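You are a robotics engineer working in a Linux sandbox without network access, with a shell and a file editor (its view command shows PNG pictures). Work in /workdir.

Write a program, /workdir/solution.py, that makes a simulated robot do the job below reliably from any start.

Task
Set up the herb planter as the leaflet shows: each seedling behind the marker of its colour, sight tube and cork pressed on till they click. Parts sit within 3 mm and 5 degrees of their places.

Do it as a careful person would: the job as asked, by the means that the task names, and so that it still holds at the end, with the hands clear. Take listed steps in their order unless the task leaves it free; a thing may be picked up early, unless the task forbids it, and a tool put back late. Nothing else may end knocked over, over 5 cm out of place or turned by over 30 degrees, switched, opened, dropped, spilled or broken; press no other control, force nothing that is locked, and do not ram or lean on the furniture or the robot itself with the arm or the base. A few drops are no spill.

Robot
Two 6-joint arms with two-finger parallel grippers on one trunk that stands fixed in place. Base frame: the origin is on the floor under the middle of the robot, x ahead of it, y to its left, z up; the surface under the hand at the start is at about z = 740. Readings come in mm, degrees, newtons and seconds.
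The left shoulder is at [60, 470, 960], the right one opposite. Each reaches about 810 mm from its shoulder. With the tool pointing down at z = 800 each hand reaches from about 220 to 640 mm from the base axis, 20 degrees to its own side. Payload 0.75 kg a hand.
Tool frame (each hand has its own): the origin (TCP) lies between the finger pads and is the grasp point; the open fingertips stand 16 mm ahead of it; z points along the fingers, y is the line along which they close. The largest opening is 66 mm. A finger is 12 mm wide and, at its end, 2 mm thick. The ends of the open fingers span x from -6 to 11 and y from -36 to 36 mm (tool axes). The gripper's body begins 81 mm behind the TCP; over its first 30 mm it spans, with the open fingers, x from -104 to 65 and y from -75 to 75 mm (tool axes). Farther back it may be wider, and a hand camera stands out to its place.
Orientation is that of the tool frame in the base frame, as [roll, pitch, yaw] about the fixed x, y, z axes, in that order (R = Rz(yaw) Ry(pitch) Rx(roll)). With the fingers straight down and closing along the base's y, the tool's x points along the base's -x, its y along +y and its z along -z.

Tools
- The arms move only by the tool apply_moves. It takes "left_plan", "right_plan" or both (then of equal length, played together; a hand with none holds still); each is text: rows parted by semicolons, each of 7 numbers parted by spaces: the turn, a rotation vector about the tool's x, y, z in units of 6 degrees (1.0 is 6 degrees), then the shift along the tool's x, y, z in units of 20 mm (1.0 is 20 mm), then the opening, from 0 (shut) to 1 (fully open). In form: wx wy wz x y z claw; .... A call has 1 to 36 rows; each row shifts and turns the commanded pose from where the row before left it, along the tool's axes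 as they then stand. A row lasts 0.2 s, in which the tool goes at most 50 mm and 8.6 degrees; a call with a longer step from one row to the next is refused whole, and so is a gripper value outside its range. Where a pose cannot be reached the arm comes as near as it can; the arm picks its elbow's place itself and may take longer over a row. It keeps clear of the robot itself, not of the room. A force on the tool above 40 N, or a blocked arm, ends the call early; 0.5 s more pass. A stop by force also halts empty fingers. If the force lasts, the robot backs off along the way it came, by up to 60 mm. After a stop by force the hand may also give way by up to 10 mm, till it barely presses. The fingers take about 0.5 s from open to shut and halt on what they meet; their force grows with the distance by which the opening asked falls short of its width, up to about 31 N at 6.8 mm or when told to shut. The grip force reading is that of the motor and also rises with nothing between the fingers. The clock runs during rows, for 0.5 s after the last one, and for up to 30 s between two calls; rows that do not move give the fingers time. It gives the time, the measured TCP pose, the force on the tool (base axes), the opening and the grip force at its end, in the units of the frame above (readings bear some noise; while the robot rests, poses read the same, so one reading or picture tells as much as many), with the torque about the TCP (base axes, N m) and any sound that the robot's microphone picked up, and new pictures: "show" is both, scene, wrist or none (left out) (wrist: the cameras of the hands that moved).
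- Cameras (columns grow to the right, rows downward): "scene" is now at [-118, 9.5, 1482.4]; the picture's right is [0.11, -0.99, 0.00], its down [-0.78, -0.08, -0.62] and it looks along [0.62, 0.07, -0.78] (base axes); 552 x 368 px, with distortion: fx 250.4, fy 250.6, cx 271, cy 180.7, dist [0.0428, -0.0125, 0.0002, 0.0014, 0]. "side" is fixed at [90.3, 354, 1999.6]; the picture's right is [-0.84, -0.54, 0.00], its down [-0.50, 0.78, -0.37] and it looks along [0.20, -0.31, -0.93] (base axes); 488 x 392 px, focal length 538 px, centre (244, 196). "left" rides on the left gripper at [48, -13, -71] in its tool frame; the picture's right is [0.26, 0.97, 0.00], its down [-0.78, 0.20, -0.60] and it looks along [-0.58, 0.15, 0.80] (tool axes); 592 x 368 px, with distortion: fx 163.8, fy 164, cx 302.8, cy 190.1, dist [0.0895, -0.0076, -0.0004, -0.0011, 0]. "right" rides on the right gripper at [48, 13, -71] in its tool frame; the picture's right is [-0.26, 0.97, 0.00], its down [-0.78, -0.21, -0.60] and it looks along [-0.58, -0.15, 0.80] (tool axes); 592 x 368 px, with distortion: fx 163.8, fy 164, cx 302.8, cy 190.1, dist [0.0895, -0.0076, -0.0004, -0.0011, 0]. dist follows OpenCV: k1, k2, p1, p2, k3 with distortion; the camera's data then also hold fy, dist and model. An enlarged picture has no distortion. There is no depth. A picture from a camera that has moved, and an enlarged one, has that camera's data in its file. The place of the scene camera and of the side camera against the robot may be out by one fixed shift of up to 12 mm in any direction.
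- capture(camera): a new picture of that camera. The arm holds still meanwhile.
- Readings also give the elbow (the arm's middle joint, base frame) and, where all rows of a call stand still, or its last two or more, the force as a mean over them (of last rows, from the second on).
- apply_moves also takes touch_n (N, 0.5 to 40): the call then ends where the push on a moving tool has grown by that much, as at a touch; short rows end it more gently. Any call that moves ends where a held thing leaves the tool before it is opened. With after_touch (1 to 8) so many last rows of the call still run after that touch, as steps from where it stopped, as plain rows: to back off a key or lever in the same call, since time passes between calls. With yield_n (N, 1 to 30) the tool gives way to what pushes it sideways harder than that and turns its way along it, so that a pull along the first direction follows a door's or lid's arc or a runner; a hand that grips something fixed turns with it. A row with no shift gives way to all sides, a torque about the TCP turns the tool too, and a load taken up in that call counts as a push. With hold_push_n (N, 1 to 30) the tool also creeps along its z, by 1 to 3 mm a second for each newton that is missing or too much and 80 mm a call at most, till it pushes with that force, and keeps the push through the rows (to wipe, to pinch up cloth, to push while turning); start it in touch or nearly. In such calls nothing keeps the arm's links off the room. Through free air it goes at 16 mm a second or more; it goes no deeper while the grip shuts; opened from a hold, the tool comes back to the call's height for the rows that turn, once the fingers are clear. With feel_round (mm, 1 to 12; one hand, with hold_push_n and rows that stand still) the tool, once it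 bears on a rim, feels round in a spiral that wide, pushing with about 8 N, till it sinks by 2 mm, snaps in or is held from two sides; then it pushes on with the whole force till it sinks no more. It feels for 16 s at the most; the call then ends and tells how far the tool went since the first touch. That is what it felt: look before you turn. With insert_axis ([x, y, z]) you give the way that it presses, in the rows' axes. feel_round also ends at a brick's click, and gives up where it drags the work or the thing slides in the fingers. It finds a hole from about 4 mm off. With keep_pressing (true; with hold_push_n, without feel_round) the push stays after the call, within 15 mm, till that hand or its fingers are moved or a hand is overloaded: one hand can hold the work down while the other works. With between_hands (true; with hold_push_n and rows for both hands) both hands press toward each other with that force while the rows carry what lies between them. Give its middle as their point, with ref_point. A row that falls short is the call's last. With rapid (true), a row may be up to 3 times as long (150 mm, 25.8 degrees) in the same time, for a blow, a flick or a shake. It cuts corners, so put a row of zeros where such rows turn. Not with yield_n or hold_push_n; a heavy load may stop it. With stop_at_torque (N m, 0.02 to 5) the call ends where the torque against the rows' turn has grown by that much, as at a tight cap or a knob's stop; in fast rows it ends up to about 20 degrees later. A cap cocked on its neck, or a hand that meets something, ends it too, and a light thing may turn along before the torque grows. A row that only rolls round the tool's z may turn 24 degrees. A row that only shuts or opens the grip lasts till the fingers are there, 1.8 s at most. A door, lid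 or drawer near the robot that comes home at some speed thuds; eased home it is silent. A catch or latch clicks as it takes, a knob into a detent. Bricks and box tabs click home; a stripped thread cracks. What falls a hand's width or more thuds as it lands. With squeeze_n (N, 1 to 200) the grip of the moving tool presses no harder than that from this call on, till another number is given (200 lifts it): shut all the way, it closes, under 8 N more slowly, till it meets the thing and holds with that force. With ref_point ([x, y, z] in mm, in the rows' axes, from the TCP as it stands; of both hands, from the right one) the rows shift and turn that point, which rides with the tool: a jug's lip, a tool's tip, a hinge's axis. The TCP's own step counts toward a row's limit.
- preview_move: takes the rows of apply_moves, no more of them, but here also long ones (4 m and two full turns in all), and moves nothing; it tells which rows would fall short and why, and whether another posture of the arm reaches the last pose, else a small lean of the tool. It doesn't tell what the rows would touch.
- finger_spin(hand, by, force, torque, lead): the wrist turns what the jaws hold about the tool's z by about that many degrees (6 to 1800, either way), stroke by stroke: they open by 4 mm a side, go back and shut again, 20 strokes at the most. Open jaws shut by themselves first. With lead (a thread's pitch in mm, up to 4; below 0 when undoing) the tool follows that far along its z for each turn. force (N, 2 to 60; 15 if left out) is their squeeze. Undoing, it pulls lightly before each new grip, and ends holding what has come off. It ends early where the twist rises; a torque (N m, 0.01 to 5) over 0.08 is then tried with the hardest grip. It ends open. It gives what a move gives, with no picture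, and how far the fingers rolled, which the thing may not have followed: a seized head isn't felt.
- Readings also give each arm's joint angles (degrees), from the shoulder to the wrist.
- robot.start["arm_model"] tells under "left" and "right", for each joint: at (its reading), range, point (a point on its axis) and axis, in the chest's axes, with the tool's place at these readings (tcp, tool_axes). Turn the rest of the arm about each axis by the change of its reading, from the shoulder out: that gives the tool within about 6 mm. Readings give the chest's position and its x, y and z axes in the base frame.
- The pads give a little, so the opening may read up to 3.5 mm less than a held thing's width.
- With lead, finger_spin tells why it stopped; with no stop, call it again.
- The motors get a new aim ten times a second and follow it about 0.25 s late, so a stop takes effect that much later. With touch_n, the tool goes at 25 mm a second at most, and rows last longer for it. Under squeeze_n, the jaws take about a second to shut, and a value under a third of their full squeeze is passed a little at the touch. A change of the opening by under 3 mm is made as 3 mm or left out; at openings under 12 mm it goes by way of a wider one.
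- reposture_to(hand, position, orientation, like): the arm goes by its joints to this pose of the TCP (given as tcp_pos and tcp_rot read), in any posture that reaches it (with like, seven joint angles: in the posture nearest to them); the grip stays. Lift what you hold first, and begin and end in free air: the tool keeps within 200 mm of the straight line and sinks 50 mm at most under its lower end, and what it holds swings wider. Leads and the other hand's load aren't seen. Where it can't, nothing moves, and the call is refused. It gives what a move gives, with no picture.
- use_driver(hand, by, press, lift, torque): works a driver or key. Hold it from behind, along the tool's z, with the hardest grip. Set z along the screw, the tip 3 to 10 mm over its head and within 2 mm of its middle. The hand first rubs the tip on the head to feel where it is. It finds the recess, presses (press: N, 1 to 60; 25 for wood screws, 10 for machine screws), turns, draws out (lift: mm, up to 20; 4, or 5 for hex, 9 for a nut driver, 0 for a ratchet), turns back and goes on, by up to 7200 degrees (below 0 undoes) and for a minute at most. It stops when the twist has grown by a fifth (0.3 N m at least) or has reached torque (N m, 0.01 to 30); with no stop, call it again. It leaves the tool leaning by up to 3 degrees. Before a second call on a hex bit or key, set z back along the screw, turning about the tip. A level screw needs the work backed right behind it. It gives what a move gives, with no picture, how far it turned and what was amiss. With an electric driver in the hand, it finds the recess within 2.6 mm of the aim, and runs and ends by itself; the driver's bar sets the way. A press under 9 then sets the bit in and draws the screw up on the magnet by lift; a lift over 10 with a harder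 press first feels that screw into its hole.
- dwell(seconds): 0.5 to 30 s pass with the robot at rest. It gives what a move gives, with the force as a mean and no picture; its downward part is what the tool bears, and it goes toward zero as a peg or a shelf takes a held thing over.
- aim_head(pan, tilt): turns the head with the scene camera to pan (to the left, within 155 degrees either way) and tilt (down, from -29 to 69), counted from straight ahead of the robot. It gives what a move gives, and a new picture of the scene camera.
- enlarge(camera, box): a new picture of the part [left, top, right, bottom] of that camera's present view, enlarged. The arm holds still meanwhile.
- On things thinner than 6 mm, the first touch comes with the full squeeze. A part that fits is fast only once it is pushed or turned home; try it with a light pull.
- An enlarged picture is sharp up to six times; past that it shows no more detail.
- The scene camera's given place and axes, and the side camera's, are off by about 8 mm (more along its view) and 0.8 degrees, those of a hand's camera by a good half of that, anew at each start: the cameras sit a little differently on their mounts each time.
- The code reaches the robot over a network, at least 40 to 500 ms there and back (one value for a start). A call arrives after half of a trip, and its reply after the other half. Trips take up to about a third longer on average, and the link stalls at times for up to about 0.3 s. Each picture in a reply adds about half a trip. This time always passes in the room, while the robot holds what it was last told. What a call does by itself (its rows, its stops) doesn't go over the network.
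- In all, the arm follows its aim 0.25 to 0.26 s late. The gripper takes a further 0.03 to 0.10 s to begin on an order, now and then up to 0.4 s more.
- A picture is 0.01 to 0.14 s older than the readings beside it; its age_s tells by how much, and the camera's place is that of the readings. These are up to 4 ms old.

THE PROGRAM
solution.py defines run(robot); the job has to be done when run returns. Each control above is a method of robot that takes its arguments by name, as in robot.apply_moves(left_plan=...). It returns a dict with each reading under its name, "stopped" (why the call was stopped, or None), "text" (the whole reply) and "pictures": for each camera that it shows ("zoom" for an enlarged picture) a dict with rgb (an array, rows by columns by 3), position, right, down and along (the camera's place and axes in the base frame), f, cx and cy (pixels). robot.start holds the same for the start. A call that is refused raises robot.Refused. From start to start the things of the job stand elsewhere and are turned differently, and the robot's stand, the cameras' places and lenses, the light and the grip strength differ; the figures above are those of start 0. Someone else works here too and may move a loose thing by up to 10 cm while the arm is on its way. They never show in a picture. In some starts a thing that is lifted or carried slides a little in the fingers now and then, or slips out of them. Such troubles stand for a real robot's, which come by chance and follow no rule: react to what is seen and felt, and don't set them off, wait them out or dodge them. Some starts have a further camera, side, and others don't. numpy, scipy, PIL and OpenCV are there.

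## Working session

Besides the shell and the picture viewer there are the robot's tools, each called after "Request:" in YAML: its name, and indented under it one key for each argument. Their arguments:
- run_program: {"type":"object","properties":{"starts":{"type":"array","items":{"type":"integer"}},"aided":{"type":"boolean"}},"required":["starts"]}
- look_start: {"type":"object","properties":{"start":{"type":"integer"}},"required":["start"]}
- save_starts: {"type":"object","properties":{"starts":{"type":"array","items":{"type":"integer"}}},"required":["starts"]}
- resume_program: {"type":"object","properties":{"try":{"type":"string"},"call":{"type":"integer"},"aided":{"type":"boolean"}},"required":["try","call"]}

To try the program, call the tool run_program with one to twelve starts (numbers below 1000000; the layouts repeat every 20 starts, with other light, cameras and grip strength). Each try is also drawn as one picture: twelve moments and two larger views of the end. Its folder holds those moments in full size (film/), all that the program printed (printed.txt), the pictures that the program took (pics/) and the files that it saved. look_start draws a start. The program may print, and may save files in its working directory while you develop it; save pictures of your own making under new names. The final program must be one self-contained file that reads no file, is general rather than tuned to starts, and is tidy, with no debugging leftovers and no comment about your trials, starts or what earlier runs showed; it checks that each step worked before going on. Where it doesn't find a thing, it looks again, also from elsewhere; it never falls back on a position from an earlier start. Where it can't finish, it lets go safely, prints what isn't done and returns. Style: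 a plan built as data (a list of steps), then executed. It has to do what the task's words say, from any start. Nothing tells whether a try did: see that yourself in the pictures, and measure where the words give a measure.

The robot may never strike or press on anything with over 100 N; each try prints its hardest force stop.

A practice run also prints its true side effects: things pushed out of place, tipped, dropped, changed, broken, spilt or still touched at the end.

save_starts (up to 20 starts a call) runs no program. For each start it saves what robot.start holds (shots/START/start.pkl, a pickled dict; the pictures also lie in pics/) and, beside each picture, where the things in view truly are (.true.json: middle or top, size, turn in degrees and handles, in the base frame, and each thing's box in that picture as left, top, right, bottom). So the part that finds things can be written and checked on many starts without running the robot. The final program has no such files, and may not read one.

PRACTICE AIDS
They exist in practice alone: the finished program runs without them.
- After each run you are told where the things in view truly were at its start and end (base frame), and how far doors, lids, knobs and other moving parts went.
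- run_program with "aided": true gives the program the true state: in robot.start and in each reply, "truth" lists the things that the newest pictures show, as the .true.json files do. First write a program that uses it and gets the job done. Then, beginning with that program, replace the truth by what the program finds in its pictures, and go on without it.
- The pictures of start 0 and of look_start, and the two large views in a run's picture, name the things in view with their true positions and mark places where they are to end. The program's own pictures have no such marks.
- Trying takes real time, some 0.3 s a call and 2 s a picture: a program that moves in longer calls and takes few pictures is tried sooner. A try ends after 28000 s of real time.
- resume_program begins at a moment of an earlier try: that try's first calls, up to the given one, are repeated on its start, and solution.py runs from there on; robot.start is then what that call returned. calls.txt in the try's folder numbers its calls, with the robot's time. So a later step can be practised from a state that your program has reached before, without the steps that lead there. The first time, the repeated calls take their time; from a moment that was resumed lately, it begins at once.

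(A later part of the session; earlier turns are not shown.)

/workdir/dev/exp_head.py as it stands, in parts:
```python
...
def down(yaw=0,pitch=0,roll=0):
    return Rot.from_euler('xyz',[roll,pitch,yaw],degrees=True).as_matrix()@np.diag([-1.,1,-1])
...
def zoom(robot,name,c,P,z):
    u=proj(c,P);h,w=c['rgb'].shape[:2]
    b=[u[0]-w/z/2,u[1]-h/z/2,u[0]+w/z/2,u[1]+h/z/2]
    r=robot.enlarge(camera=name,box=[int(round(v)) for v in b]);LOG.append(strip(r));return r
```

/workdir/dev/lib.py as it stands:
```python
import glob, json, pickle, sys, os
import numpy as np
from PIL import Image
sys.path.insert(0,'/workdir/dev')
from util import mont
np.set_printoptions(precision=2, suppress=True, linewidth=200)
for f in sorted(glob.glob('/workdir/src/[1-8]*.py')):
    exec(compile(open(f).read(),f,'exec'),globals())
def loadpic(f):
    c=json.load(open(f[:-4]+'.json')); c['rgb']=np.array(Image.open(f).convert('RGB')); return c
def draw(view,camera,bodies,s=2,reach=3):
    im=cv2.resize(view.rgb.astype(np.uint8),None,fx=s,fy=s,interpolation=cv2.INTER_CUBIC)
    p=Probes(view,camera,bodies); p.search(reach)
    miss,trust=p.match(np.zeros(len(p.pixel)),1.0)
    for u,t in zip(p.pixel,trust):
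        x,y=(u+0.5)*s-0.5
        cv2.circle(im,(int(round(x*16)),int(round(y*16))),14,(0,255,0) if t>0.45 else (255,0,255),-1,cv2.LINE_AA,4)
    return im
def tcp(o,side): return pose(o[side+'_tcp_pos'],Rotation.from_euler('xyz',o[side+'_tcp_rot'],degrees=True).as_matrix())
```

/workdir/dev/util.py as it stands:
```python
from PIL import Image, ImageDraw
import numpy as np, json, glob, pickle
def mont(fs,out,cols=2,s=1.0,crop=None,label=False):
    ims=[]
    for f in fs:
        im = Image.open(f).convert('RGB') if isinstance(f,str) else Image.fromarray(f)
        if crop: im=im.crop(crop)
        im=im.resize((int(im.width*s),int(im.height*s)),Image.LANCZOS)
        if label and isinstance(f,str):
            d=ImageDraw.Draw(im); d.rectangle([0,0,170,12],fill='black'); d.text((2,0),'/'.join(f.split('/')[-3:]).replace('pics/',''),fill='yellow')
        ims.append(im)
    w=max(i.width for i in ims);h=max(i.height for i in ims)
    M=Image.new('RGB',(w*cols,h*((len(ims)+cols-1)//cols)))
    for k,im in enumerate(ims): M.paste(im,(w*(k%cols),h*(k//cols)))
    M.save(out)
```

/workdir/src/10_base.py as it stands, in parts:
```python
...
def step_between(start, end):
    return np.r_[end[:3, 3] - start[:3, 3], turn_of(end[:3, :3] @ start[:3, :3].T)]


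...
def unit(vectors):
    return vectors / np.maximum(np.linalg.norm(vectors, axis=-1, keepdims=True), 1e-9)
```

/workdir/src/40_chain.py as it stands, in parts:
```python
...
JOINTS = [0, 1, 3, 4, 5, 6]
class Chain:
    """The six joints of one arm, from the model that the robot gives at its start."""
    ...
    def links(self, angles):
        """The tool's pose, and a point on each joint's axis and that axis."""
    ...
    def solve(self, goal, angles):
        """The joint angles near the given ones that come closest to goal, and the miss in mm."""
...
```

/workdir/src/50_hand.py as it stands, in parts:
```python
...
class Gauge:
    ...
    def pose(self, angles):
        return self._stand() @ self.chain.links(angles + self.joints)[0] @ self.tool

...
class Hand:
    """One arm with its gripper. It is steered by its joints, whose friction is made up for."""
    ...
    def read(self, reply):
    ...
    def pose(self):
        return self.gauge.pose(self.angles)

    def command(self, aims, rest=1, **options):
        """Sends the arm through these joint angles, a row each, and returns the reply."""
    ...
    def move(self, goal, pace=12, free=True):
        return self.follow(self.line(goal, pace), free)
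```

Request:
run_program:
  starts: [26,34,48,51]
  aided: true

```text
start 26: the program ran to its end; ended at 151 s after 94 calls; force stops 0; side effects: none; picture: runs/008_start26/film.png
truly, at the start (base frame, mm): level float middle [490.0, 245.0, 785.0], turned -90.0 degrees; bamboo deck middle [494.0, 45.0, 763.0], turned -90.0 degrees; slotted plant pot middle [405.0, 240.0, 771.0], turned -90.0 degrees; basil seedling middle [405.0, -73.0, 790.0], turned -90.0 degrees; basil marker middle [630.0, -160.0, 779.0], turned -90.0 degrees; slotted plant pot middle [405.0, 157.0, 771.0], turned -90.0 degrees; chives seedling middle [405.0, -143.0, 797.0], turned -90.0 degrees; chives marker middle [490.0, -160.0, 779.0], turned -90.0 degrees; slotted plant pot middle [405.0, 74.0, 771.0], turned -90.0 degrees; parsley seedling middle [405.0, -3.0, 787.0], turned -90.0 degrees; parsley marker middle [560.0, -160.0, 779.0], turned -90.0 degrees; clear sight tube middle [635.0, 245.0, 774.0], turned -90.0 degrees; cork stopper middle [565.0, 247.0, 765.0], turned -90.0 degrees; knurled gland nut middle [433.0, -275.0, 747.0], turned -90.0 degrees; knurled gland nut middle [502.0, -275.0, 747.0], turned -90.0 degrees; potting board middle [530.0, 45.0, 754.0], turned -90.0 degrees
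truly, at the end (base frame, mm): level float middle [490.0, 245.0, 785.0], turned -90.0 degrees; bamboo deck middle [494.0, 45.0, 763.0], turned -90.0 degrees; slotted plant pot middle [405.0, 240.0, 771.0], turned -90.0 degrees; basil seedling middle [405.0, -73.0, 790.0], turned -90.0 degrees; basil marker middle [630.0, -160.0, 779.0], turned -90.0 degrees; slotted plant pot middle [405.0, 157.0, 771.0], turned -90.0 degrees; chives seedling middle [405.0, -143.0, 797.0], turned -90.0 degrees; chives marker middle [490.0, -160.0, 779.0], turned -90.0 degrees; slotted plant pot middle [405.0, 74.0, 771.0], turned -90.0 degrees; parsley seedling middle [405.0, -3.0, 787.0], turned -90.0 degrees; parsley marker middle [560.0, -160.0, 779.0], turned -90.0 degrees; clear sight tube middle [635.0, 245.0, 774.0], turned -90.0 degrees; cork stopper middle [565.0, 247.0, 765.0], turned -90.0 degrees; green index cap middle [412.0, -452.0, 747.0], turned -90.0 degrees; red index cap middle [412.0, -512.0, 747.0], turned -90.0 degrees; knurled gland nut middle [433.0, -275.0, 747.0], turned -90.0 degrees

start 34: the program ran to its end; ended at 135 s after 94 calls; force stops 0; side effects: none; picture: runs/008_start34/film.png
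truly, at the start (base frame, mm): level float middle [390.0, 95.0, 785.0], turned -90.0 degrees; bamboo deck middle [394.0, -105.0, 763.0], turned -90.0 degrees; slotted plant pot middle [305.0, 90.0, 771.0], turned -90.0 degrees; basil seedling middle [305.0, -223.0, 790.0], turned -90.0 degrees; basil marker middle [530.0, -310.0, 779.0], turned -90.0 degrees; slotted plant pot middle [305.0, 7.0, 771.0], turned -90.0 degrees; chives seedling middle [305.0, -293.0, 797.0], turned -90.0 degrees; chives marker middle [390.0, -310.0, 779.0], turned -90.0 degrees; slotted plant pot middle [305.0, -76.0, 771.0], turned -90.0 degrees; parsley seedling middle [305.0, -153.0, 787.0], turned -90.0 degrees; parsley marker middle [460.0, -310.0, 779.0], turned -90.0 degrees; clear sight tube middle [535.0, 95.0, 774.0], turned -90.0 degrees; cork stopper middle [465.0, 97.0, 765.0], turned -90.0 degrees; potting board middle [430.0, -105.0, 754.0], turned -90.0 degrees; blue planter trough middle [503.0, -105.0, 777.0], turned -90.0 degrees; knurled gland nut middle [333.0, -425.0, 747.0], turned -90.0 degrees
truly, at the end (base frame, mm): level float middle [390.0, 95.0, 785.0], turned -90.0 degrees; bamboo deck middle [394.0, -105.0, 763.0], turned -90.0 degrees; slotted plant pot middle [305.0, 90.0, 771.0], turned -90.0 degrees; basil seedling middle [305.0, -223.0, 790.0], turned -90.0 degrees; basil marker middle [530.0, -310.0, 779.0], turned -90.0 degrees; slotted plant pot middle [305.0, 7.0, 771.0], turned -90.0 degrees; chives seedling middle [305.0, -293.0, 797.0], turned -90.0 degrees; chives marker middle [390.0, -310.0, 779.0], turned -90.0 degrees; slotted plant pot middle [305.0, -76.0, 771.0], turned -90.0 degrees; parsley seedling middle [305.0, -153.0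, 787.0], turned -90.0 degrees; parsley marker middle [460.0, -310.0, 779.0], turned -90.0 degrees; clear sight tube middle [535.0, 95.0, 774.0], turned -90.0 degrees; cork stopper middle [465.0, 97.0, 765.0], turned -90.0 degrees; knurled gland nut middle [333.0, -425.0, 747.0], turned -90.0 degrees; knurled gland nut middle [402.0, -425.0, 747.0], turned -90.0 degrees; knurled gland nut middle [471.0, -425.0, 747.0], turned -90.0 degrees

start 48: the program ran to its end; ended at 152 s after 94 calls; force stops 0; side effects: none; picture: runs/008_start48/film.png
truly, at the start (base frame, mm): level float middle [440.0, 145.0, 785.0], turned -90.0 degrees; bamboo deck middle [444.0, -55.0, 763.0], turned -90.0 degrees; slotted plant pot middle [355.0, 140.0, 771.0], turned -90.0 degrees; basil seedling middle [355.0, -173.0, 790.0], turned -90.0 degrees; basil marker middle [580.0, -260.0, 779.0], turned -90.0 degrees; slotted plant pot middle [355.0, 57.0, 771.0], turned -90.0 degrees; chives seedling middle [355.0, -243.0, 797.0], turned -90.0 degrees; chives marker middle [440.0, -260.0, 779.0], turned -90.0 degrees; slotted plant pot middle [355.0, -26.0, 771.0], turned -90.0 degrees; parsley seedling middle [355.0, -103.0, 787.0], turned -90.0 degrees; parsley marker middle [510.0, -260.0, 779.0], turned -90.0 degrees; clear sight tube middle [585.0, 145.0, 774.0], turned -90.0 degrees; cork stopper middle [515.0, 147.0, 765.0], turned -90.0 degrees; potting board middle [480.0, -55.0, 754.0], turned -90.0 degrees; blue planter trough middle [553.0, -55.0, 777.0], turned -90.0 degrees; knurled gland nut middle [383.0, -375.0, 747.0], turned -90.0 degrees
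truly, at the end (base frame, mm): level float middle [440.0, 145.0, 785.0], turned -90.0 degrees; bamboo deck middle [444.0, -55.0, 763.0], turned -90.0 degrees; slotted plant pot middle [355.0, 140.0, 771.0], turned -90.0 degrees; basil seedling middle [355.0, -173.0, 790.0], turned -90.0 degrees; basil marker middle [580.0, -260.0, 779.0], turned -90.0 degrees; slotted plant pot middle [355.0, 57.0, 771.0], turned -90.0 degrees; chives seedling middle [355.0, -243.0, 797.0], turned -90.0 degrees; chives marker middle [440.0, -260.0, 779.0], turned -90.0 degrees; slotted plant pot middle [355.0, -26.0, 771.0], turned -90.0 degrees; parsley seedling middle [355.0, -103.0, 787.0], turned -90.0 degrees; parsley marker middle [510.0, -260.0, 779.0], turned -90.0 degrees; clear sight tube middle [585.0, 145.0, 774.0], turned -90.0 degrees; cork stopper middle [515.0, 147.0, 765.0], turned -90.0 degrees; knurled gland nut middle [383.0, -375.0, 747.0], turned -90.0 degrees; knurled gland nut middle [452.0, -375.0, 747.0], turned -90.0 degrees; green index cap middle [362.0, -552.0, 747.0], turned -90.0 degrees

start 51: the program ran to its end; ended at 145 s after 94 calls; force stops 0; side effects: none; picture: runs/008_start51/film.png
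truly, at the start (base frame, mm): level float middle [440.0, 195.0, 785.0], turned -90.0 degrees; bamboo deck middle [444.0, -5.0, 763.0], turned -90.0 degrees; slotted plant pot middle [355.0, 190.0, 771.0], turned -90.0 degrees; basil seedling middle [355.0, -123.0, 790.0], turned -90.0 degrees; basil marker middle [580.0, -210.0, 779.0], turned -90.0 degrees; slotted plant pot middle [355.0, 107.0, 771.0], turned -90.0 degrees; chives seedling middle [355.0, -193.0, 797.0], turned -90.0 degrees; chives marker middle [440.0, -210.0, 779.0], turned -90.0 degrees; slotted plant pot middle [355.0, 24.0, 771.0], turned -90.0 degrees; parsley seedling middle [355.0, -53.0, 787.0], turned -90.0 degrees; parsley marker middle [510.0, -210.0, 779.0], turned -90.0 degrees; clear sight tube middle [585.0, 195.0, 774.0], turned -90.0 degrees; cork stopper middle [515.0, 197.0, 765.0], turned -90.0 degrees; knurled gland nut middle [383.0, -325.0, 747.0], turned -90.0 degrees; potting board middle [480.0, -5.0, 754.0], turned -90.0 degrees; knurled gland nut middle [452.0, -325.0, 747.0], turned -90.0 degrees
truly, at the end (base frame, mm): level float middle [440.0, 195.0, 785.0], turned -90.0 degrees; bamboo deck middle [444.0, -5.0, 763.0], turned -90.0 degrees; slotted plant pot middle [355.0, 190.0, 771.0], turned -90.0 degrees; basil seedling middle [355.0, -123.0, 790.0], turned -90.0 degrees; basil marker middle [580.0, -210.0, 779.0], turned -90.0 degrees; slotted plant pot middle [355.0, 107.0, 771.0], turned -90.0 degrees; chives seedling middle [355.0, -193.0, 797.0], turned -90.0 degrees; chives marker middle [440.0, -210.0, 779.0], turned -90.0 degrees; slotted plant pot middle [355.0, 24.0, 771.0], turned -90.0 degrees; parsley seedling middle [355.0, -53.0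, 787.0], turned -90.0 degrees; parsley marker middle [510.0, -210.0, 779.0], turned -90.0 degrees; clear sight tube middle [585.0, 195.0, 774.0], turned -90.0 degrees; cork stopper middle [515.0, 197.0, 765.0], turned -90.0 degrees; knurled gland nut middle [383.0, -325.0, 747.0], turned -90.0 degrees; green index cap middle [362.0, -502.0, 747.0], turned -90.0 degrees; knurled gland nut middle [452.0, -325.0, 747.0], turned -90.0 degrees
```

```bash
cd /workdir/dev; cat > t11.py <<'EOF'
from lib import *
L=[o for f in glob.glob('../runs/008_*/servo.pkl') for o in pickle.load(open(f,'rb'))]
for tag in ('far','down','down2','fix0','fix1','fix2','trim0','trim1','trim2','in'):
    E=np.array([o['e'] for o in L if o['tag']==tag]);Q=np.array([o['q']-o['want'] for o in L if o['tag']==tag])
    print(tag.ljust(6),'mean',E.mean(0),'rms',np.sqrt((E**2).mean(0)),'max xy %.1f'%np.hypot(E[:,0],E[:,1]).max(),'q',np.sqrt((Q**2).mean(0)))
for j in range(6):
    d=np.array([[o['want'][j]-o['q0'][j],o['q'][j]-o['want'][j],o['aim'][j]-o['q'][j]] for o in L if o['tag'] in('down2','fix0','fix1','fix2','in')])
    print(j,[ '%.2f+-%.2f'%((d[m,1]*np.sign(d[m,0])).mean(),(d[m,1]*np.sign(d[m,0])).std()) for m in [(np.abs(d[:,0])>a)&(np.abs(d[:,0])<=b) for a,b in((0,.06),(.06,.15),(.15,.3),(.3,5))] if m.any()])
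EOF
python t11.py
```

```text
far    mean [-0.46 -0.31 -2.71 -0.06  0.15  0.02] rms [1.95 1.58 3.41 0.37 0.32 0.21] max xy 7.8 q [0.26 0.41 0.53 0.41 0.47 0.45]
down   mean [-0.35 -0.04  0.78  0.01  0.1  -0.02] rms [1.18 1.31 1.93 0.25 0.21 0.19] max xy 3.4 q [0.14 0.34 0.47 0.25 0.48 0.35]
down2  mean [-0.18  0.02 -1.04  0.06  0.04  0.02] rms [0.88 0.84 1.58 0.18 0.19 0.2 ] max xy 2.7 q [0.11 0.18 0.34 0.19 0.37 0.25]
fix0   mean [ 0.15 -0.07 -1.15 -0.01  0.02 -0.05] rms [0.66 0.57 1.48 0.17 0.16 0.19] max xy 1.8 q [0.09 0.16 0.21 0.28 0.23 0.33]
fix1   mean [ 0.13  0.07 -0.1  -0.05 -0.06 -0.  ] rms [0.84 0.92 1.62 0.2  0.19 0.24] max xy 2.6 q [0.09 0.13 0.24 0.31 0.25 0.38]
fix2   mean [-0.09 -0.21 -0.62 -0.04  0.05  0.05] rms [0.62 0.81 1.5  0.16 0.18 0.2 ] max xy 2.0 q [0.08 0.1  0.21 0.26 0.19 0.32]
trim0  mean [-0.16  0.38 -2.42  0.12  0.01  0.02] rms [0.67 0.87 2.72 0.26 0.27 0.22] max xy 2.0 q [0.09 0.21 0.4  0.29 0.65 0.35]
trim1  mean [-0.04 -0.11 -3.13  0.04  0.03 -0.03] rms [0.68 0.7  3.39 0.25 0.22 0.17] max xy 1.9 q [0.08 0.23 0.45 0.24 0.7  0.26]
trim2  mean [ 0.15 -0.19 -3.45 -0.01 -0.06 -0.02] rms [0.68 0.68 3.79 0.27 0.28 0.2 ] max xy 1.7 q [0.08 0.26 0.45 0.27 0.8  0.34]
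in     mean [-0.13 -0.03 -0.12 -0.02 -0.03 -0.01] rms [0.9  0.9  1.41 0.2  0.19 0.18] max xy 2.5 q [0.07 0.15 0.3  0.26 0.29 0.32]
0 ['-0.02+-0.06', '-0.03+-0.08', '-0.10+-0.10', '-0.23+-0.08']
1 ['-0.01+-0.10', '-0.05+-0.09', '-0.05+-0.17', '-0.04+-0.17']
2 ['0.02+-0.12', '0.09+-0.20', '0.10+-0.27', '0.09+-0.31']
3 ['0.06+-0.20', '-0.01+-0.17', '0.01+-0.28', '0.01+-0.29']
4 ['0.08+-0.22', '-0.02+-0.20', '0.09+-0.22', '0.05+-0.32']
5 ['0.05+-0.32', '0.10+-0.30', '0.06+-0.26', '0.05+-0.33']
```

```bash
cd /workdir/dev; cat > t12.py <<'EOF'
from lib import *
for st,d in ((0,'007_start0'),(3,'007_start23'),(6,'005_start6')):
    s=pickle.load(open(f'../shots/{st}/start.pkl','rb'))
    L=pickle.load(open(f'../runs/{d}/log.pkl','rb'))
    C=Chain(s,'left');E=[]
    for o in L:
        if o.get('cmd') is None or o['cmd'][0]!='left': continue
        q=np.array(o['left_joint angles'])[JOINTS];e=step_between(C.links(q)[0],tcp(o,'left'));E.append(e)
        if st==0 and 2<len(E)<21: print(q,e,C.solve(pose(o['cmd'][1],o['cmd'][2]),q)[0]-q)
    print(np.mean(E,0),np.std(E,0))
EOF
python t12.py
```

```text
[46.1 20.3 99.5  2.3 43.2  4.2] [-0.09 -0.22 -0.25 -0.    0.02  0.  ] [ 0.09  0.52  0.15 -0.08  0.39  0.42]
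[46.1 20.4 99.5  2.3 43.2  4.2] [-0.2  -0.22  0.29 -0.08 -0.05  0.  ] [ 0.09  0.42  0.15 -0.08  0.39  0.42]
[46.4 20.8 99.9  2.6 43.8  4.9] [ 0.42 -0.06  0.17 -0.04 -0.03  0.02] [ 0.09  0.32  0.05 -0.08  0.09  0.02]
[46.7 21.1 99.9  2.8 44.2  5.2] [ 0.16  0.08  0.49  0.05 -0.02  0.02] [ 0.09  0.32  0.35  0.02 -0.01  0.02]
[46.6 21.1 99.9  2.7 43.9  5.1] [-0.04  0.06 -0.07  0.07 -0.02 -0.02] [-0.11  0.02  0.05 -0.18 -0.01 -0.18]
[46.5 21.1 99.9  2.3 43.8  5.1] [ 0.03 -0.14  0.37  0.01 -0.04 -0.04] [-0.31 -0.28 -0.25 -0.08 -0.21 -0.48]
[46.2 21.1 99.5  1.9 43.7  4.5] [ 0.33  0.07  0.34 -0.06 -0.03  0.05] [-0.31 -0.58 -0.15  0.02 -0.41 -0.18]
[45.9 21.1 99.5  1.5 43.1  4.3] [ 0.51  0.09  0.68 -0.06 -0.1  -0.06] [-0.31 -0.88 -0.45  0.12 -0.11 -0.28]
[45.6 21.  98.7  1.1 42.9  4. ] [-0.08 -0.03 -0.07 -0.    0.04  0.01] [-0.31 -1.08  0.05  0.22 -0.21 -0.28]
[45.3 20.9 98.5  0.9 42.9  3.8] [ 0.14 -0.1   0.27  0.   -0.07 -0.11] [-0.31 -1.28 -0.05  0.12 -0.51 -0.38]
[42.1 17.5 95.9 -1.7 39.7  0.4] [-0.26 -0.03 -0.06  0.02  0.04 -0.04] [-0.11 -0.88 -0.45 -0.28 -0.31  0.02]
[41.9 17.2 95.9 -1.8 39.3  0.1] [ 0.09  0.31 -0.5   0.03  0.01  0.01] [-0.11 -0.78 -0.65 -0.38 -0.11  0.12]
[41.9 17.2 95.9 -1.4 39.5 -0.1] [ 0.14  0.34 -0.05 -0.02  0.07  0.04] [ 0.19 -0.48 -0.35 -0.48 -0.01  0.62]
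[42.1 17.2 95.9 -1.2 39.8  0.2] [-0.09 -0.33  0.04 -0.04 -0.04 -0.05] [ 0.29 -0.18 -0.05 -0.38 -0.01  0.62]
[42.4 17.2 96.  -1.  40.2  0.4] [-0.   -0.21  0.12 -0.03 -0.04 -0.05] [ 0.29  0.12  0.15 -0.28 -0.11  0.72]
[42.8 17.2 96.4 -0.7 40.3  0.9] [ 0.21 -0.21 -0.18 -0.06 -0.01  0.02] [ 0.19  0.42  0.05 -0.28  0.09  0.52]
[43.2 17.4 96.5 -0.6 40.7  1.2] [ 0.15 -0.04  0.53 -0.04 -0.03  0.02] [ 0.09  0.52  0.25 -0.08 -0.01  0.52]
[43.6 17.7 96.7 -0.6 41.   2.1] [ 0.56  0.21  0.47 -0.04 -0.03  0.13] [-0.01  0.52  0.35  0.22 -0.01 -0.08]
[ 0.09 -0.03  0.16 -0.02 -0.02  0.01] [0.26 0.21 0.34 0.04 0.05 0.05]
[ 0.01 -0.15 -0.17  0.01 -0.01 -0.02] [0.2  0.29 0.27 0.05 0.04 0.05]
[ 0.03 -0.38  0.14 -0.01 -0.02 -0.03] [0.24 0.27 0.4  0.06 0.06 0.06]
```

```bash
cd /workdir; cat > dev/exp3.py <<'EOF'
def run(robot):
    np.set_printoptions(precision=2)
    H=Hand(robot,'left');G=Hand(robot,'right')
    H.move(pose([300,400,1020],down(0)),35);G.move(pose([300,-400,1020],down(0)),35)
    r=robot.aim_head(pan=0,tilt=52);c=r['pictures']['scene']
    T={t['name']:np.array(t['centre']) for t in r['truth']['things']} if isinstance(r['truth'],dict) else {t['name']:np.array(t['centre']) for t in r['truth']}
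    B=T['bamboo deck']+[36,0,-11]
    zoom(robot,'scene',c,B+[-10,0,20],3.0)
    for d in ((60,110),(60,-110),(-70,120),(-70,-120)): zoom(robot,'scene',c,B+[*d,20],5.5)
    P=np.array([440,80,900]);yaw=np.degrees(np.arctan2(P[1]-470,P[0]-60));g=pose(P,down(yaw,-28))
    H.move(g,30);H.move(g)
    def rel(tag,rows,**kw):
        r=robot.apply_moves(left_plan=';'.join(' '.join('%.5f'%v for v in list(x)+[1]) for x in rows),**kw);H.read(r)
        print(tag,step_between(g,H.pose),H.angles,r['t'])
    z=[0]*6
    for k in range(3): rel('zero',[z])
    for k in range(6): rel('tiny',[[0,0,0,0,0.0005,0],z])
    for k in range(6): rel('small',[[0,0,0,0,0.01*(-1)**k,0],z])
    for k in range(6): rel('ab',[[0,0,0,0,0.5,0],z,z,[0,0,0,0,-0.5,0],z,z])
    for k in range(6): rel('ablong',[[0,0,0,0,0.5,0],z,z,[0,0,0,0,-0.5,0]]+[z]*10)
    for k in range(8): rel('creep',[[0,0,0,0,0.01,0]]*5+[z])
    for k in range(6): rel('touch',[[0,0,0,0,0.05,0],z],touch_n=30)
EOF
cat src/10_base.py src/40_chain.py src/50_hand.py dev/exp_head.py dev/exp3.py > solution.py
```

```text
(no output)
```

Request:
run_program:
  starts: [62]
  aided: true

```text
start 62: the program ran to its end; ended at 84 s after 51 calls; force stops 0; side effects: none; picture: runs/009_start62/film.png
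truly, at the start (base frame, mm): level float middle [390.0, 195.0, 785.0], turned -90.0 degrees; bamboo deck middle [394.0, -5.0, 763.0], turned -90.0 degrees; slotted plant pot middle [305.0, 190.0, 771.0], turned -90.0 degrees; basil seedling middle [305.0, -123.0, 790.0], turned -90.0 degrees; basil marker middle [530.0, -210.0, 779.0], turned -90.0 degrees; slotted plant pot middle [305.0, 107.0, 771.0], turned -90.0 degrees; chives seedling middle [305.0, -193.0, 797.0], turned -90.0 degrees; chives marker middle [390.0, -210.0, 779.0], turned -90.0 degrees; slotted plant pot middle [305.0, 24.0, 771.0], turned -90.0 degrees; parsley seedling middle [305.0, -53.0, 787.0], turned -90.0 degrees; parsley marker middle [460.0, -210.0, 779.0], turned -90.0 degrees; clear sight tube middle [535.0, 195.0, 774.0], turned -90.0 degrees; cork stopper middle [465.0, 197.0, 765.0], turned -90.0 degrees; potting board middle [430.0, -5.0, 754.0], turned -90.0 degrees; blue planter trough middle [503.0, -5.0, 777.0], turned -90.0 degrees; knurled gland nut middle [333.0, -325.0, 747.0], turned -90.0 degrees
truly, at the end (base frame, mm): level float middle [390.0, 195.0, 785.0], turned -90.0 degrees; bamboo deck middle [394.0, -5.0, 763.0], turned -90.0 degrees; slotted plant pot middle [305.0, 190.0, 771.0], turned -90.0 degrees; basil seedling middle [305.0, -123.0, 790.0], turned -90.0 degrees; basil marker middle [530.0, -210.0, 779.0], turned -90.0 degrees; slotted plant pot middle [305.0, 107.0, 771.0], turned -90.0 degrees; chives seedling middle [305.0, -193.0, 797.0], turned -90.0 degrees; chives marker middle [390.0, -210.0, 779.0], turned -90.0 degrees; slotted plant pot middle [305.0, 24.0, 771.0], turned -90.0 degrees; parsley seedling middle [305.0, -53.0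, 787.0], turned -90.0 degrees; parsley marker middle [460.0, -210.0, 779.0], turned -90.0 degrees; clear sight tube middle [535.0, 195.0, 774.0], turned -90.0 degrees; cork stopper middle [465.0, 197.0, 765.0], turned -90.0 degrees; blue planter trough middle [503.0, -5.0, 777.0], turned -90.0 degrees; potting board middle [430.0, -5.0, 754.0], turned -90.0 degrees; knurled gland nut middle [333.0, -325.0, 747.0], turned -90.0 degrees
   0.2  -3.1   0.06 -0.06 -0.51] [45.7  25.21 91.07  0.32 35.78 -0.85] 27.3
small [-0.2   0.3  -3.1   0.06 -0.06 -0.51] [45.7  25.19 91.09  0.33 35.77 -0.87] 28.4
small [-0.2   0.4  -3.    0.06 -0.06 -0.51] [45.69 25.17 91.1   0.34 35.78 -0.88] 29.5
ab [ 0.3   1.7  -3.1  -0.    0.   -0.36] [45.52 25.08 91.27  0.48 35.7  -0.97] 31.4
ab [ 0.3   1.8  -2.8  -0.07 -0.07 -0.36] [45.51 25.01 91.37  0.49 35.57 -0.98] 33.3
ab [ 0.7   2.2  -2.6  -0.07 -0.07 -0.36] [45.44 24.99 91.36  0.55 35.6  -1.09] 35.2
ab [ 1.2   2.8  -2.7  -0.07 -0.07 -0.26] [45.36 24.98 91.39  0.53 35.58 -1.06] 37.1
ab [ 0.6   2.1  -2.5  -0.14 -0.14 -0.36] [45.46 24.94 91.45  0.54 35.46 -1.07] 39.0
ab [ 0.5   2.1  -2.3  -0.14 -0.14 -0.36] [45.47 24.91 91.45  0.53 35.48 -1.05] 40.9
ablong [ 0.2   2.1  -1.8  -0.22 -0.21 -0.36] [45.49 24.8  91.58  0.51 35.38 -1.02] 44.4
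ablong [ 0.    2.   -1.3  -0.22 -0.21 -0.36] [45.52 24.74 91.56  0.49 35.45 -0.97] 47.9
ablong [ 0.1   2.2  -0.8  -0.14 -0.14 -0.36] [45.5  24.73 91.45  0.51 35.68 -1.01] 51.4
ablong [ 0.2   2.1  -0.3  -0.22 -0.21 -0.36] [45.49 24.67 91.47  0.51 35.61 -1.01] 54.9
ablong [-0.2   2.    0.   -0.22 -0.21 -0.36] [45.54 24.61 91.51  0.47 35.63 -0.94] 58.4
ablong [-0.2   2.1   0.3  -0.22 -0.21 -0.36] [45.53 24.57 91.5   0.48 35.67 -0.95] 61.9
creep [-0.2   2.1   0.5  -0.23 -0.34 -0.41] [45.55 24.52 91.59  0.37 35.54 -0.94] 63.8
creep [ 0.3   2.2   0.6  -0.23 -0.34 -0.41] [45.5  24.56 91.5   0.42 35.59 -1.02] 65.7
creep [ 0.8   2.7   0.8  -0.23 -0.34 -0.41] [45.41 24.54 91.49  0.49 35.62 -1.16] 67.6
creep [ 2.    3.7   1.   -0.36 -0.35 -0.46] [45.17 24.51 91.53  0.86 35.51 -1.68] 69.5
creep [ 2.5   3.9   1.2  -0.36 -0.35 -0.46] [45.1  24.53 91.46  0.92 35.57 -1.78] 71.4
creep [ 3.7   4.7   1.5  -0.36 -0.35 -0.46] [44.92 24.55 91.36  1.06 35.65 -2.05] 73.3
creep [ 4.4   5.6   1.6  -0.36 -0.35 -0.56] [44.76 24.52 91.39  1.28 35.66 -2.46] 75.2
creep [ 4.5   5.5   1.8  -0.43 -0.42 -0.46] [44.78 24.49 91.43  1.19 35.54 -2.28] 77.1
touch [ 4.8   5.7   1.9  -0.43 -0.42 -0.56] [44.71 24.49 91.4   1.32 35.57 -2.54] 78.2
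touch [ 5.8   6.6   2.2  -0.43 -0.42 -0.46] [44.56 24.48 91.36  1.36 35.62 -2.61] 79.3
touch [ 7.3   8.2   2.4  -0.43 -0.42 -0.46] [44.28 24.46 91.36  1.59 35.66 -3.04] 80.4
touch [ 7.5   8.1   2.6  -0.43 -0.42 -0.46] [44.27 24.48 91.28  1.6  35.71 -3.06] 81.5
touch [ 8.7   9.1   2.6  -0.43 -0.42 -0.46] [44.07 24.5  91.24  1.76 35.74 -3.36] 82.6
touch [ 9.2   9.6   2.6  -0.5  -0.49 -0.46] [43.98 24.47 91.33  1.85 35.58 -3.51] 83.7
```

```bash
cd /workdir; cat runs/009*/printed.txt
```

```text
zero [ 0.5  -1.2  -3.5   0.13  0.01 -0.41] [45.79 25.53 90.57  0.17 36.05 -0.57] 14.5
zero [ 0.5  -1.1  -3.4   0.13  0.01 -0.41] [45.78 25.51 90.58  0.18 36.05 -0.59] 15.4
zero [ 0.4  -1.1  -3.3   0.06 -0.06 -0.41] [45.79 25.45 90.69  0.18 35.9  -0.57] 16.3
tiny [ 0.4  -1.   -3.2   0.06 -0.06 -0.41] [45.78 25.43 90.71  0.18 35.91 -0.59] 17.4
tiny [ 0.4  -0.9  -3.1   0.06 -0.06 -0.41] [45.77 25.41 90.72  0.19 35.92 -0.6 ] 18.5
tiny [ 0.3  -0.8  -3.    0.06 -0.06 -0.41] [45.77 25.38 90.75  0.19 35.91 -0.6 ] 19.6
tiny [ 0.2  -0.8  -2.9   0.06 -0.06 -0.41] [45.78 25.36 90.77  0.18 35.92 -0.59] 20.7
tiny [ 0.2  -0.7  -2.8   0.06 -0.06 -0.41] [45.77 25.34 90.78  0.19 35.93 -0.6 ] 21.8
tiny [ 0.2  -0.6  -2.6   0.06 -0.06 -0.41] [45.76 25.31 90.79  0.2  35.95 -0.61] 22.9
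small [-0.   -0.4  -2.9   0.06 -0.06 -0.51] [45.74 25.29 90.89  0.29 35.87 -0.8 ] 24.0
small [-0.1  -0.3  -2.8   0.06 -0.06 -0.51] [45.74 25.25 90.92  0.29 35.87 -0.8 ] 25.1
small [-0.1   0.   -3.2   0.06 -0.06 -0.51] [45.71 25.25 91.01  0.32 35.78 -0.84] 26.2
small [-0.2   0.2  -3.1   0.06 -0.06 -0.51] [45.7  25.21 91.07  0.32 35.78 -0.85] 27.3
small [-0.2   0.3  -3.1   0.06 -0.06 -0.51] [45.7  25.19 91.09  0.33 35.77 -0.87] 28.4
small [-0.2   0.4  -3.    0.06 -0.06 -0.51] [45.69 25.17 91.1   0.34 35.78 -0.88] 29.5
ab [ 0.3   1.7  -3.1  -0.    0.   -0.36] [45.52 25.08 91.27  0.48 35.7  -0.97] 31.4
ab [ 0.3   1.8  -2.8  -0.07 -0.07 -0.36] [45.51 25.01 91.37  0.49 35.57 -0.98] 33.3
ab [ 0.7   2.2  -2.6  -0.07 -0.07 -0.36] [45.44 24.99 91.36  0.55 35.6  -1.09] 35.2
ab [ 1.2   2.8  -2.7  -0.07 -0.07 -0.26] [45.36 24.98 91.39  0.53 35.58 -1.06] 37.1
ab [ 0.6   2.1  -2.5  -0.14 -0.14 -0.36] [45.46 24.94 91.45  0.54 35.46 -1.07] 39.0
ab [ 0.5   2.1  -2.3  -0.14 -0.14 -0.36] [45.47 24.91 91.45  0.53 35.48 -1.05] 40.9
ablong [ 0.2   2.1  -1.8  -0.22 -0.21 -0.36] [45.49 24.8  91.58  0.51 35.38 -1.02] 44.4
ablong [ 0.    2.   -1.3  -0.22 -0.21 -0.36] [45.52 24.74 91.56  0.49 35.45 -0.97] 47.9
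ablong [ 0.1   2.2  -0.8  -0.14 -0.14 -0.36] [45.5  24.73 91.45  0.51 35.68 -1.01] 51.4
ablong [ 0.2   2.1  -0.3  -0.22 -0.21 -0.36] [45.49 24.67 91.47  0.51 35.61 -1.01] 54.9
ablong [-0.2   2.    0.   -0.22 -0.21 -0.36] [45.54 24.61 91.51  0.47 35.63 -0.94] 58.4
ablong [-0.2   2.1   0.3  -0.22 -0.21 -0.36] [45.53 24.57 91.5   0.48 35.67 -0.95] 61.9
creep [-0.2   2.1   0.5  -0.23 -0.34 -0.41] [45.55 24.52 91.59  0.37 35.54 -0.94] 63.8
creep [ 0.3   2.2   0.6  -0.23 -0.34 -0.41] [45.5  24.56 91.5   0.42 35.59 -1.02] 65.7
creep [ 0.8   2.7   0.8  -0.23 -0.34 -0.41] [45.41 24.54 91.49  0.49 35.62 -1.16] 67.6
creep [ 2.    3.7   1.   -0.36 -0.35 -0.46] [45.17 24.51 91.53  0.86 35.51 -1.68] 69.5
creep [ 2.5   3.9   1.2  -0.36 -0.35 -0.46] [45.1  24.53 91.46  0.92 35.57 -1.78] 71.4
creep [ 3.7   4.7   1.5  -0.36 -0.35 -0.46] [44.92 24.55 91.36  1.06 35.65 -2.05] 73.3
creep [ 4.4   5.6   1.6  -0.36 -0.35 -0.56] [44.76 24.52 91.39  1.28 35.66 -2.46] 75.2
creep [ 4.5   5.5   1.8  -0.43 -0.42 -0.46] [44.78 24.49 91.43  1.19 35.54 -2.28] 77.1
touch [ 4.8   5.7   1.9  -0.43 -0.42 -0.56] [44.71 24.49 91.4   1.32 35.57 -2.54] 78.2
touch [ 5.8   6.6   2.2  -0.43 -0.42 -0.46] [44.56 24.48 91.36  1.36 35.62 -2.61] 79.3
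touch [ 7.3   8.2   2.4  -0.43 -0.42 -0.46] [44.28 24.46 91.36  1.59 35.66 -3.04] 80.4
touch [ 7.5   8.1   2.6  -0.43 -0.42 -0.46] [44.27 24.48 91.28  1.6  35.71 -3.06] 81.5
touch [ 8.7   9.1   2.6  -0.43 -0.42 -0.46] [44.07 24.5  91.24  1.76 35.74 -3.36] 82.6
touch [ 9.2   9.6   2.6  -0.5  -0.49 -0.46] [43.98 24.47 91.33  1.85 35.58 -3.51] 83.7
```

```bash
cd /workdir; cat > dev/exp3.py <<'EOF'
def run(robot):
    np.set_printoptions(precision=2)
    H=Hand(robot,'left');G=Hand(robot,'right')
    H.move(pose([300,400,1020],down(0)),35);G.move(pose([300,-400,1020],down(0)),35)
    r=robot.aim_head(pan=0,tilt=52);c=r['pictures']['scene']
    T={t['name']:np.array(t['centre']) for t in r['truth']['things']} if isinstance(r['truth'],dict) else {t['name']:np.array(t['centre']) for t in r['truth']}
    B=T['bamboo deck']+[36,0,-11]
    zoom(robot,'scene',c,B+[-10,0,20],3.0)
    for d in ((60,110),(60,-110),(-70,120),(-70,-120)): zoom(robot,'scene',c,B+[*d,20],5.5)
    P=np.array([440,80,900]);yaw=np.degrees(np.arctan2(P[1]-470,P[0]-60));g=pose(P,down(yaw,-28))
    H.move(g,30);H.move(g);log=[]
    for j,st in ((5,.1),(4,.06),(0,.04),(3,.1),(2,.08)):
        H.command([H.aim+np.eye(6)[j]*1.5]);q0=H.angles;a0=H.aim
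        for k in range(30):
            H.command([H.aim+np.eye(6)[j]*st*(1 if k<20 else -1)]);log.append((j,H.aim-a0,H.angles-q0))
    pickle.dump(log,open('creep.pkl','wb'))
EOF
cat src/10_base.py src/40_chain.py src/50_hand.py dev/exp_head.py dev/exp3.py > solution.py
```

```text
(no output)
```

Request:
run_program:
  starts: [70]
  aided: true

```text
start 70: the program ran to its end; ended at 174 s after 165 calls; force stops 0; side effects: none; picture: runs/010_start70/film.png
truly, at the start (base frame, mm): level float middle [440.0, 245.0, 785.0], turned -90.0 degrees; bamboo deck middle [444.0, 45.0, 763.0], turned -90.0 degrees; slotted plant pot middle [355.0, 240.0, 771.0], turned -90.0 degrees; basil seedling middle [355.0, -73.0, 790.0], turned -90.0 degrees; basil marker middle [580.0, -160.0, 779.0], turned -90.0 degrees; slotted plant pot middle [355.0, 157.0, 771.0], turned -90.0 degrees; chives seedling middle [355.0, -143.0, 797.0], turned -90.0 degrees; chives marker middle [440.0, -160.0, 779.0], turned -90.0 degrees; slotted plant pot middle [355.0, 74.0, 771.0], turned -90.0 degrees; parsley seedling middle [355.0, -3.0, 787.0], turned -90.0 degrees; parsley marker middle [510.0, -160.0, 779.0], turned -90.0 degrees; clear sight tube middle [585.0, 245.0, 774.0], turned -90.0 degrees; cork stopper middle [515.0, 247.0, 765.0], turned -90.0 degrees; knurled gland nut middle [383.0, -275.0, 747.0], turned -90.0 degrees; potting board middle [480.0, 45.0, 754.0], turned -90.0 degrees; knurled gland nut middle [452.0, -275.0, 747.0], turned -90.0 degrees
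truly, at the end (base frame, mm): level float middle [440.0, 245.0, 785.0], turned -90.0 degrees; bamboo deck middle [444.0, 45.0, 763.0], turned -90.0 degrees; slotted plant pot middle [355.0, 240.0, 771.0], turned -90.0 degrees; basil seedling middle [355.0, -73.0, 790.0], turned -90.0 degrees; basil marker middle [580.0, -160.0, 779.0], turned -90.0 degrees; slotted plant pot middle [355.0, 157.0, 771.0], turned -90.0 degrees; chives seedling middle [355.0, -143.0, 797.0], turned -90.0 degrees; chives marker middle [440.0, -160.0, 779.0], turned -90.0 degrees; slotted plant pot middle [355.0, 74.0, 771.0], turned -90.0 degrees; parsley seedling middle [355.0, -3.0, 787.0], turned -90.0 degrees; parsley marker middle [510.0, -160.0, 779.0], turned -90.0 degrees; clear sight tube middle [585.0, 245.0, 774.0], turned -90.0 degrees; cork stopper middle [515.0, 247.0, 765.0], turned -90.0 degrees; potting board middle [480.0, 45.0, 754.0], turned -90.0 degrees; blue planter trough middle [553.0, 45.0, 777.0], turned -90.0 degrees; green index cap middle [362.0, -452.0, 747.0], turned -90.0 degrees
```

```bash
cd /workdir; python -c "
import pickle,glob,numpy as np,cv2
L=pickle.load(open(glob.glob('runs/010*/creep.pkl')[0],'rb'))
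im=np.full((500,1500,3),255,np.uint8);col=[(0,0,255),(0,160,0),(255,0,0),(0,180,220),(200,0,200),(120,120,120)]
for n,j in enumerate((5,4,0,3,2)):
    R=[o for o in L if o[0]==j]
    def pl(v,c,t=1): cv2.polylines(im,[np.int32([(n*300+5+k*9.5,400-x*170) for k,x in enumerate(v)])],False,c,t,cv2.LINE_AA)
    pl([o[1][j] for o in R],(0,0,0))
    for i in range(6): pl([o[2][i] for o in R],col[i],2 if i==j else 1)
cv2.imwrite('/tmp/a.png',im)
"
```

```text
(no output)
```

View /tmp/a.png

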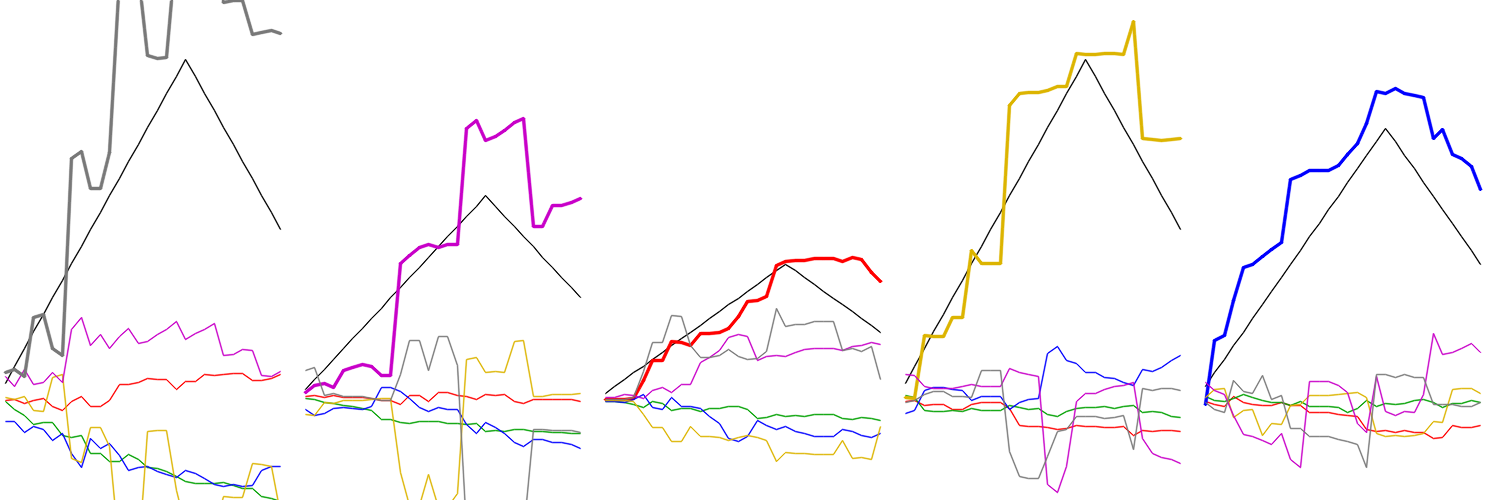

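```bash
cd /workdir/dev; cat > t13.py <<'EOF'
from lib import *
def ortho(M):
    u,_,v=np.linalg.svd(M);return u@v
def axes(R,a,b,d):
    A=unit(np.round(R[:,a]/d)*d);B=np.round(R[:,b]/d)*d;B=unit(B-A*(A@B));M=np.zeros((3,3));M[:,a]=A;M[:,b]=B;c=3-a-b
    M[:,c]=np.cross(M[:,(c+1)%3],M[:,(c+2)%3]);return M
H={'none':lambda R:R}
for d in (0.5,1,0.573): H['euler%g'%d]=lambda R,d=d:Rotation.from_euler('xyz',np.round(Rotation.from_matrix(R).as_euler('xyz',degrees=True)/d)*d,degrees=True).as_matrix()
H['rotvec']=lambda R:Rotation.from_rotvec(np.round(Rotation.from_matrix(R).as_rotvec(),2)).as_matrix()
H['quat']=lambda R:Rotation.from_quat(np.round(Rotation.from_matrix(R).as_quat(),2)).as_matrix()
H['mat']=lambda R:ortho(np.round(R,2))
for a in range(3):
    for b in range(3):
        if a!=b: H['ax%d%d'%(a,b)]=lambda R,a=a,b=b:axes(R,a,b,0.01)
res={k:[] for k in H}
for st,d in ((0,'007_start0'),(3,'007_start23'),(6,'005_start6'),(0,'005_start0'),(14,'005_start14')):
    s=pickle.load(open(f'../shots/{st}/start.pkl','rb'))
    L=pickle.load(open(f'../runs/{d}/log.pkl','rb'))
    for side in ('left','right'):
        C=Chain(s,side);O=[o for o in L if o.get('cmd') is not None and o['cmd'][0]==side][:(21 if '007' in d else 12)]
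        if len(O)<5: continue
        for k,h in H.items():
            E=[]
            for o in O:
                q=C.solve(tcp(o,side),np.array(o[side+'_joint angles'])[JOINTS])[0]
                E.append(C.solve(pose(o['cmd'][1],h(o['cmd'][2])),q)[0]-q)
            res[k].append(np.std(E,0)[3:])
for k,v in res.items(): print(k.ljust(10),np.mean(v,0),np.array(v)[:,0])
EOF
python t13.py
```

```text
none       [0.32 0.33 0.34] [0.23 0.17 0.5  0.33 0.35 0.33 0.31 0.31]
euler0.5   [0.35 0.35 0.37] [0.36 0.35 0.51 0.39 0.26 0.29 0.33 0.3 ]
euler1     [0.53 0.59 0.63] [0.67 0.61 0.64 0.27 0.64 0.46 0.42 0.53]
euler0.573 [0.43 0.42 0.47] [0.4  0.35 0.55 0.37 0.54 0.34 0.35 0.52]
rotvec     [0.39 0.39 0.4 ] [0.37 0.3  0.48 0.37 0.43 0.4  0.34 0.45]
quat       [0.6  0.55 0.69] [0.6  0.39 0.85 0.63 0.55 0.57 0.55 0.65]
mat        [0.36 0.37 0.39] [0.4  0.3  0.56 0.35 0.36 0.27 0.32 0.33]
ax01       [0.36 0.4  0.4 ] [0.45 0.36 0.44 0.34 0.32 0.29 0.31 0.33]
ax02       [0.38 0.41 0.41] [0.41 0.38 0.57 0.38 0.34 0.27 0.39 0.3 ]
ax10       [0.36 0.4  0.39] [0.45 0.36 0.44 0.34 0.32 0.29 0.31 0.33]
ax12       [0.4  0.39 0.43] [0.44 0.36 0.55 0.41 0.41 0.31 0.3  0.39]
ax20       [0.42 0.41 0.45] [0.4  0.37 0.72 0.37 0.42 0.28 0.38 0.39]
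ax21       [0.42 0.41 0.43] [0.4  0.37 0.72 0.37 0.42 0.28 0.38 0.39]
```

```bash
cd /workdir/dev; python -c "
from util import *
fs=[sorted(glob.glob(d+'/pics/*zoom.png'))[0] for d in sorted(glob.glob('../runs/00[789]*')+glob.glob('../runs/010*'))]
print(fs)
mont(fs+[sorted(glob.glob('../runs/008_start26/pics/*scene.png'))[-1]],'/tmp/a.png',3,0.95,label=True)"
```

```text
['../runs/007_start0/pics/005_zoom.png', '../runs/007_start23/pics/005_zoom.png', '../runs/008_start26/pics/005_zoom.png', '../runs/008_start34/pics/005_zoom.png', '../runs/008_start48/pics/005_zoom.png', '../runs/008_start51/pics/005_zoom.png', '../runs/009_start62/pics/005_zoom.png', '../runs/010_start70/pics/005_zoom.png']
```

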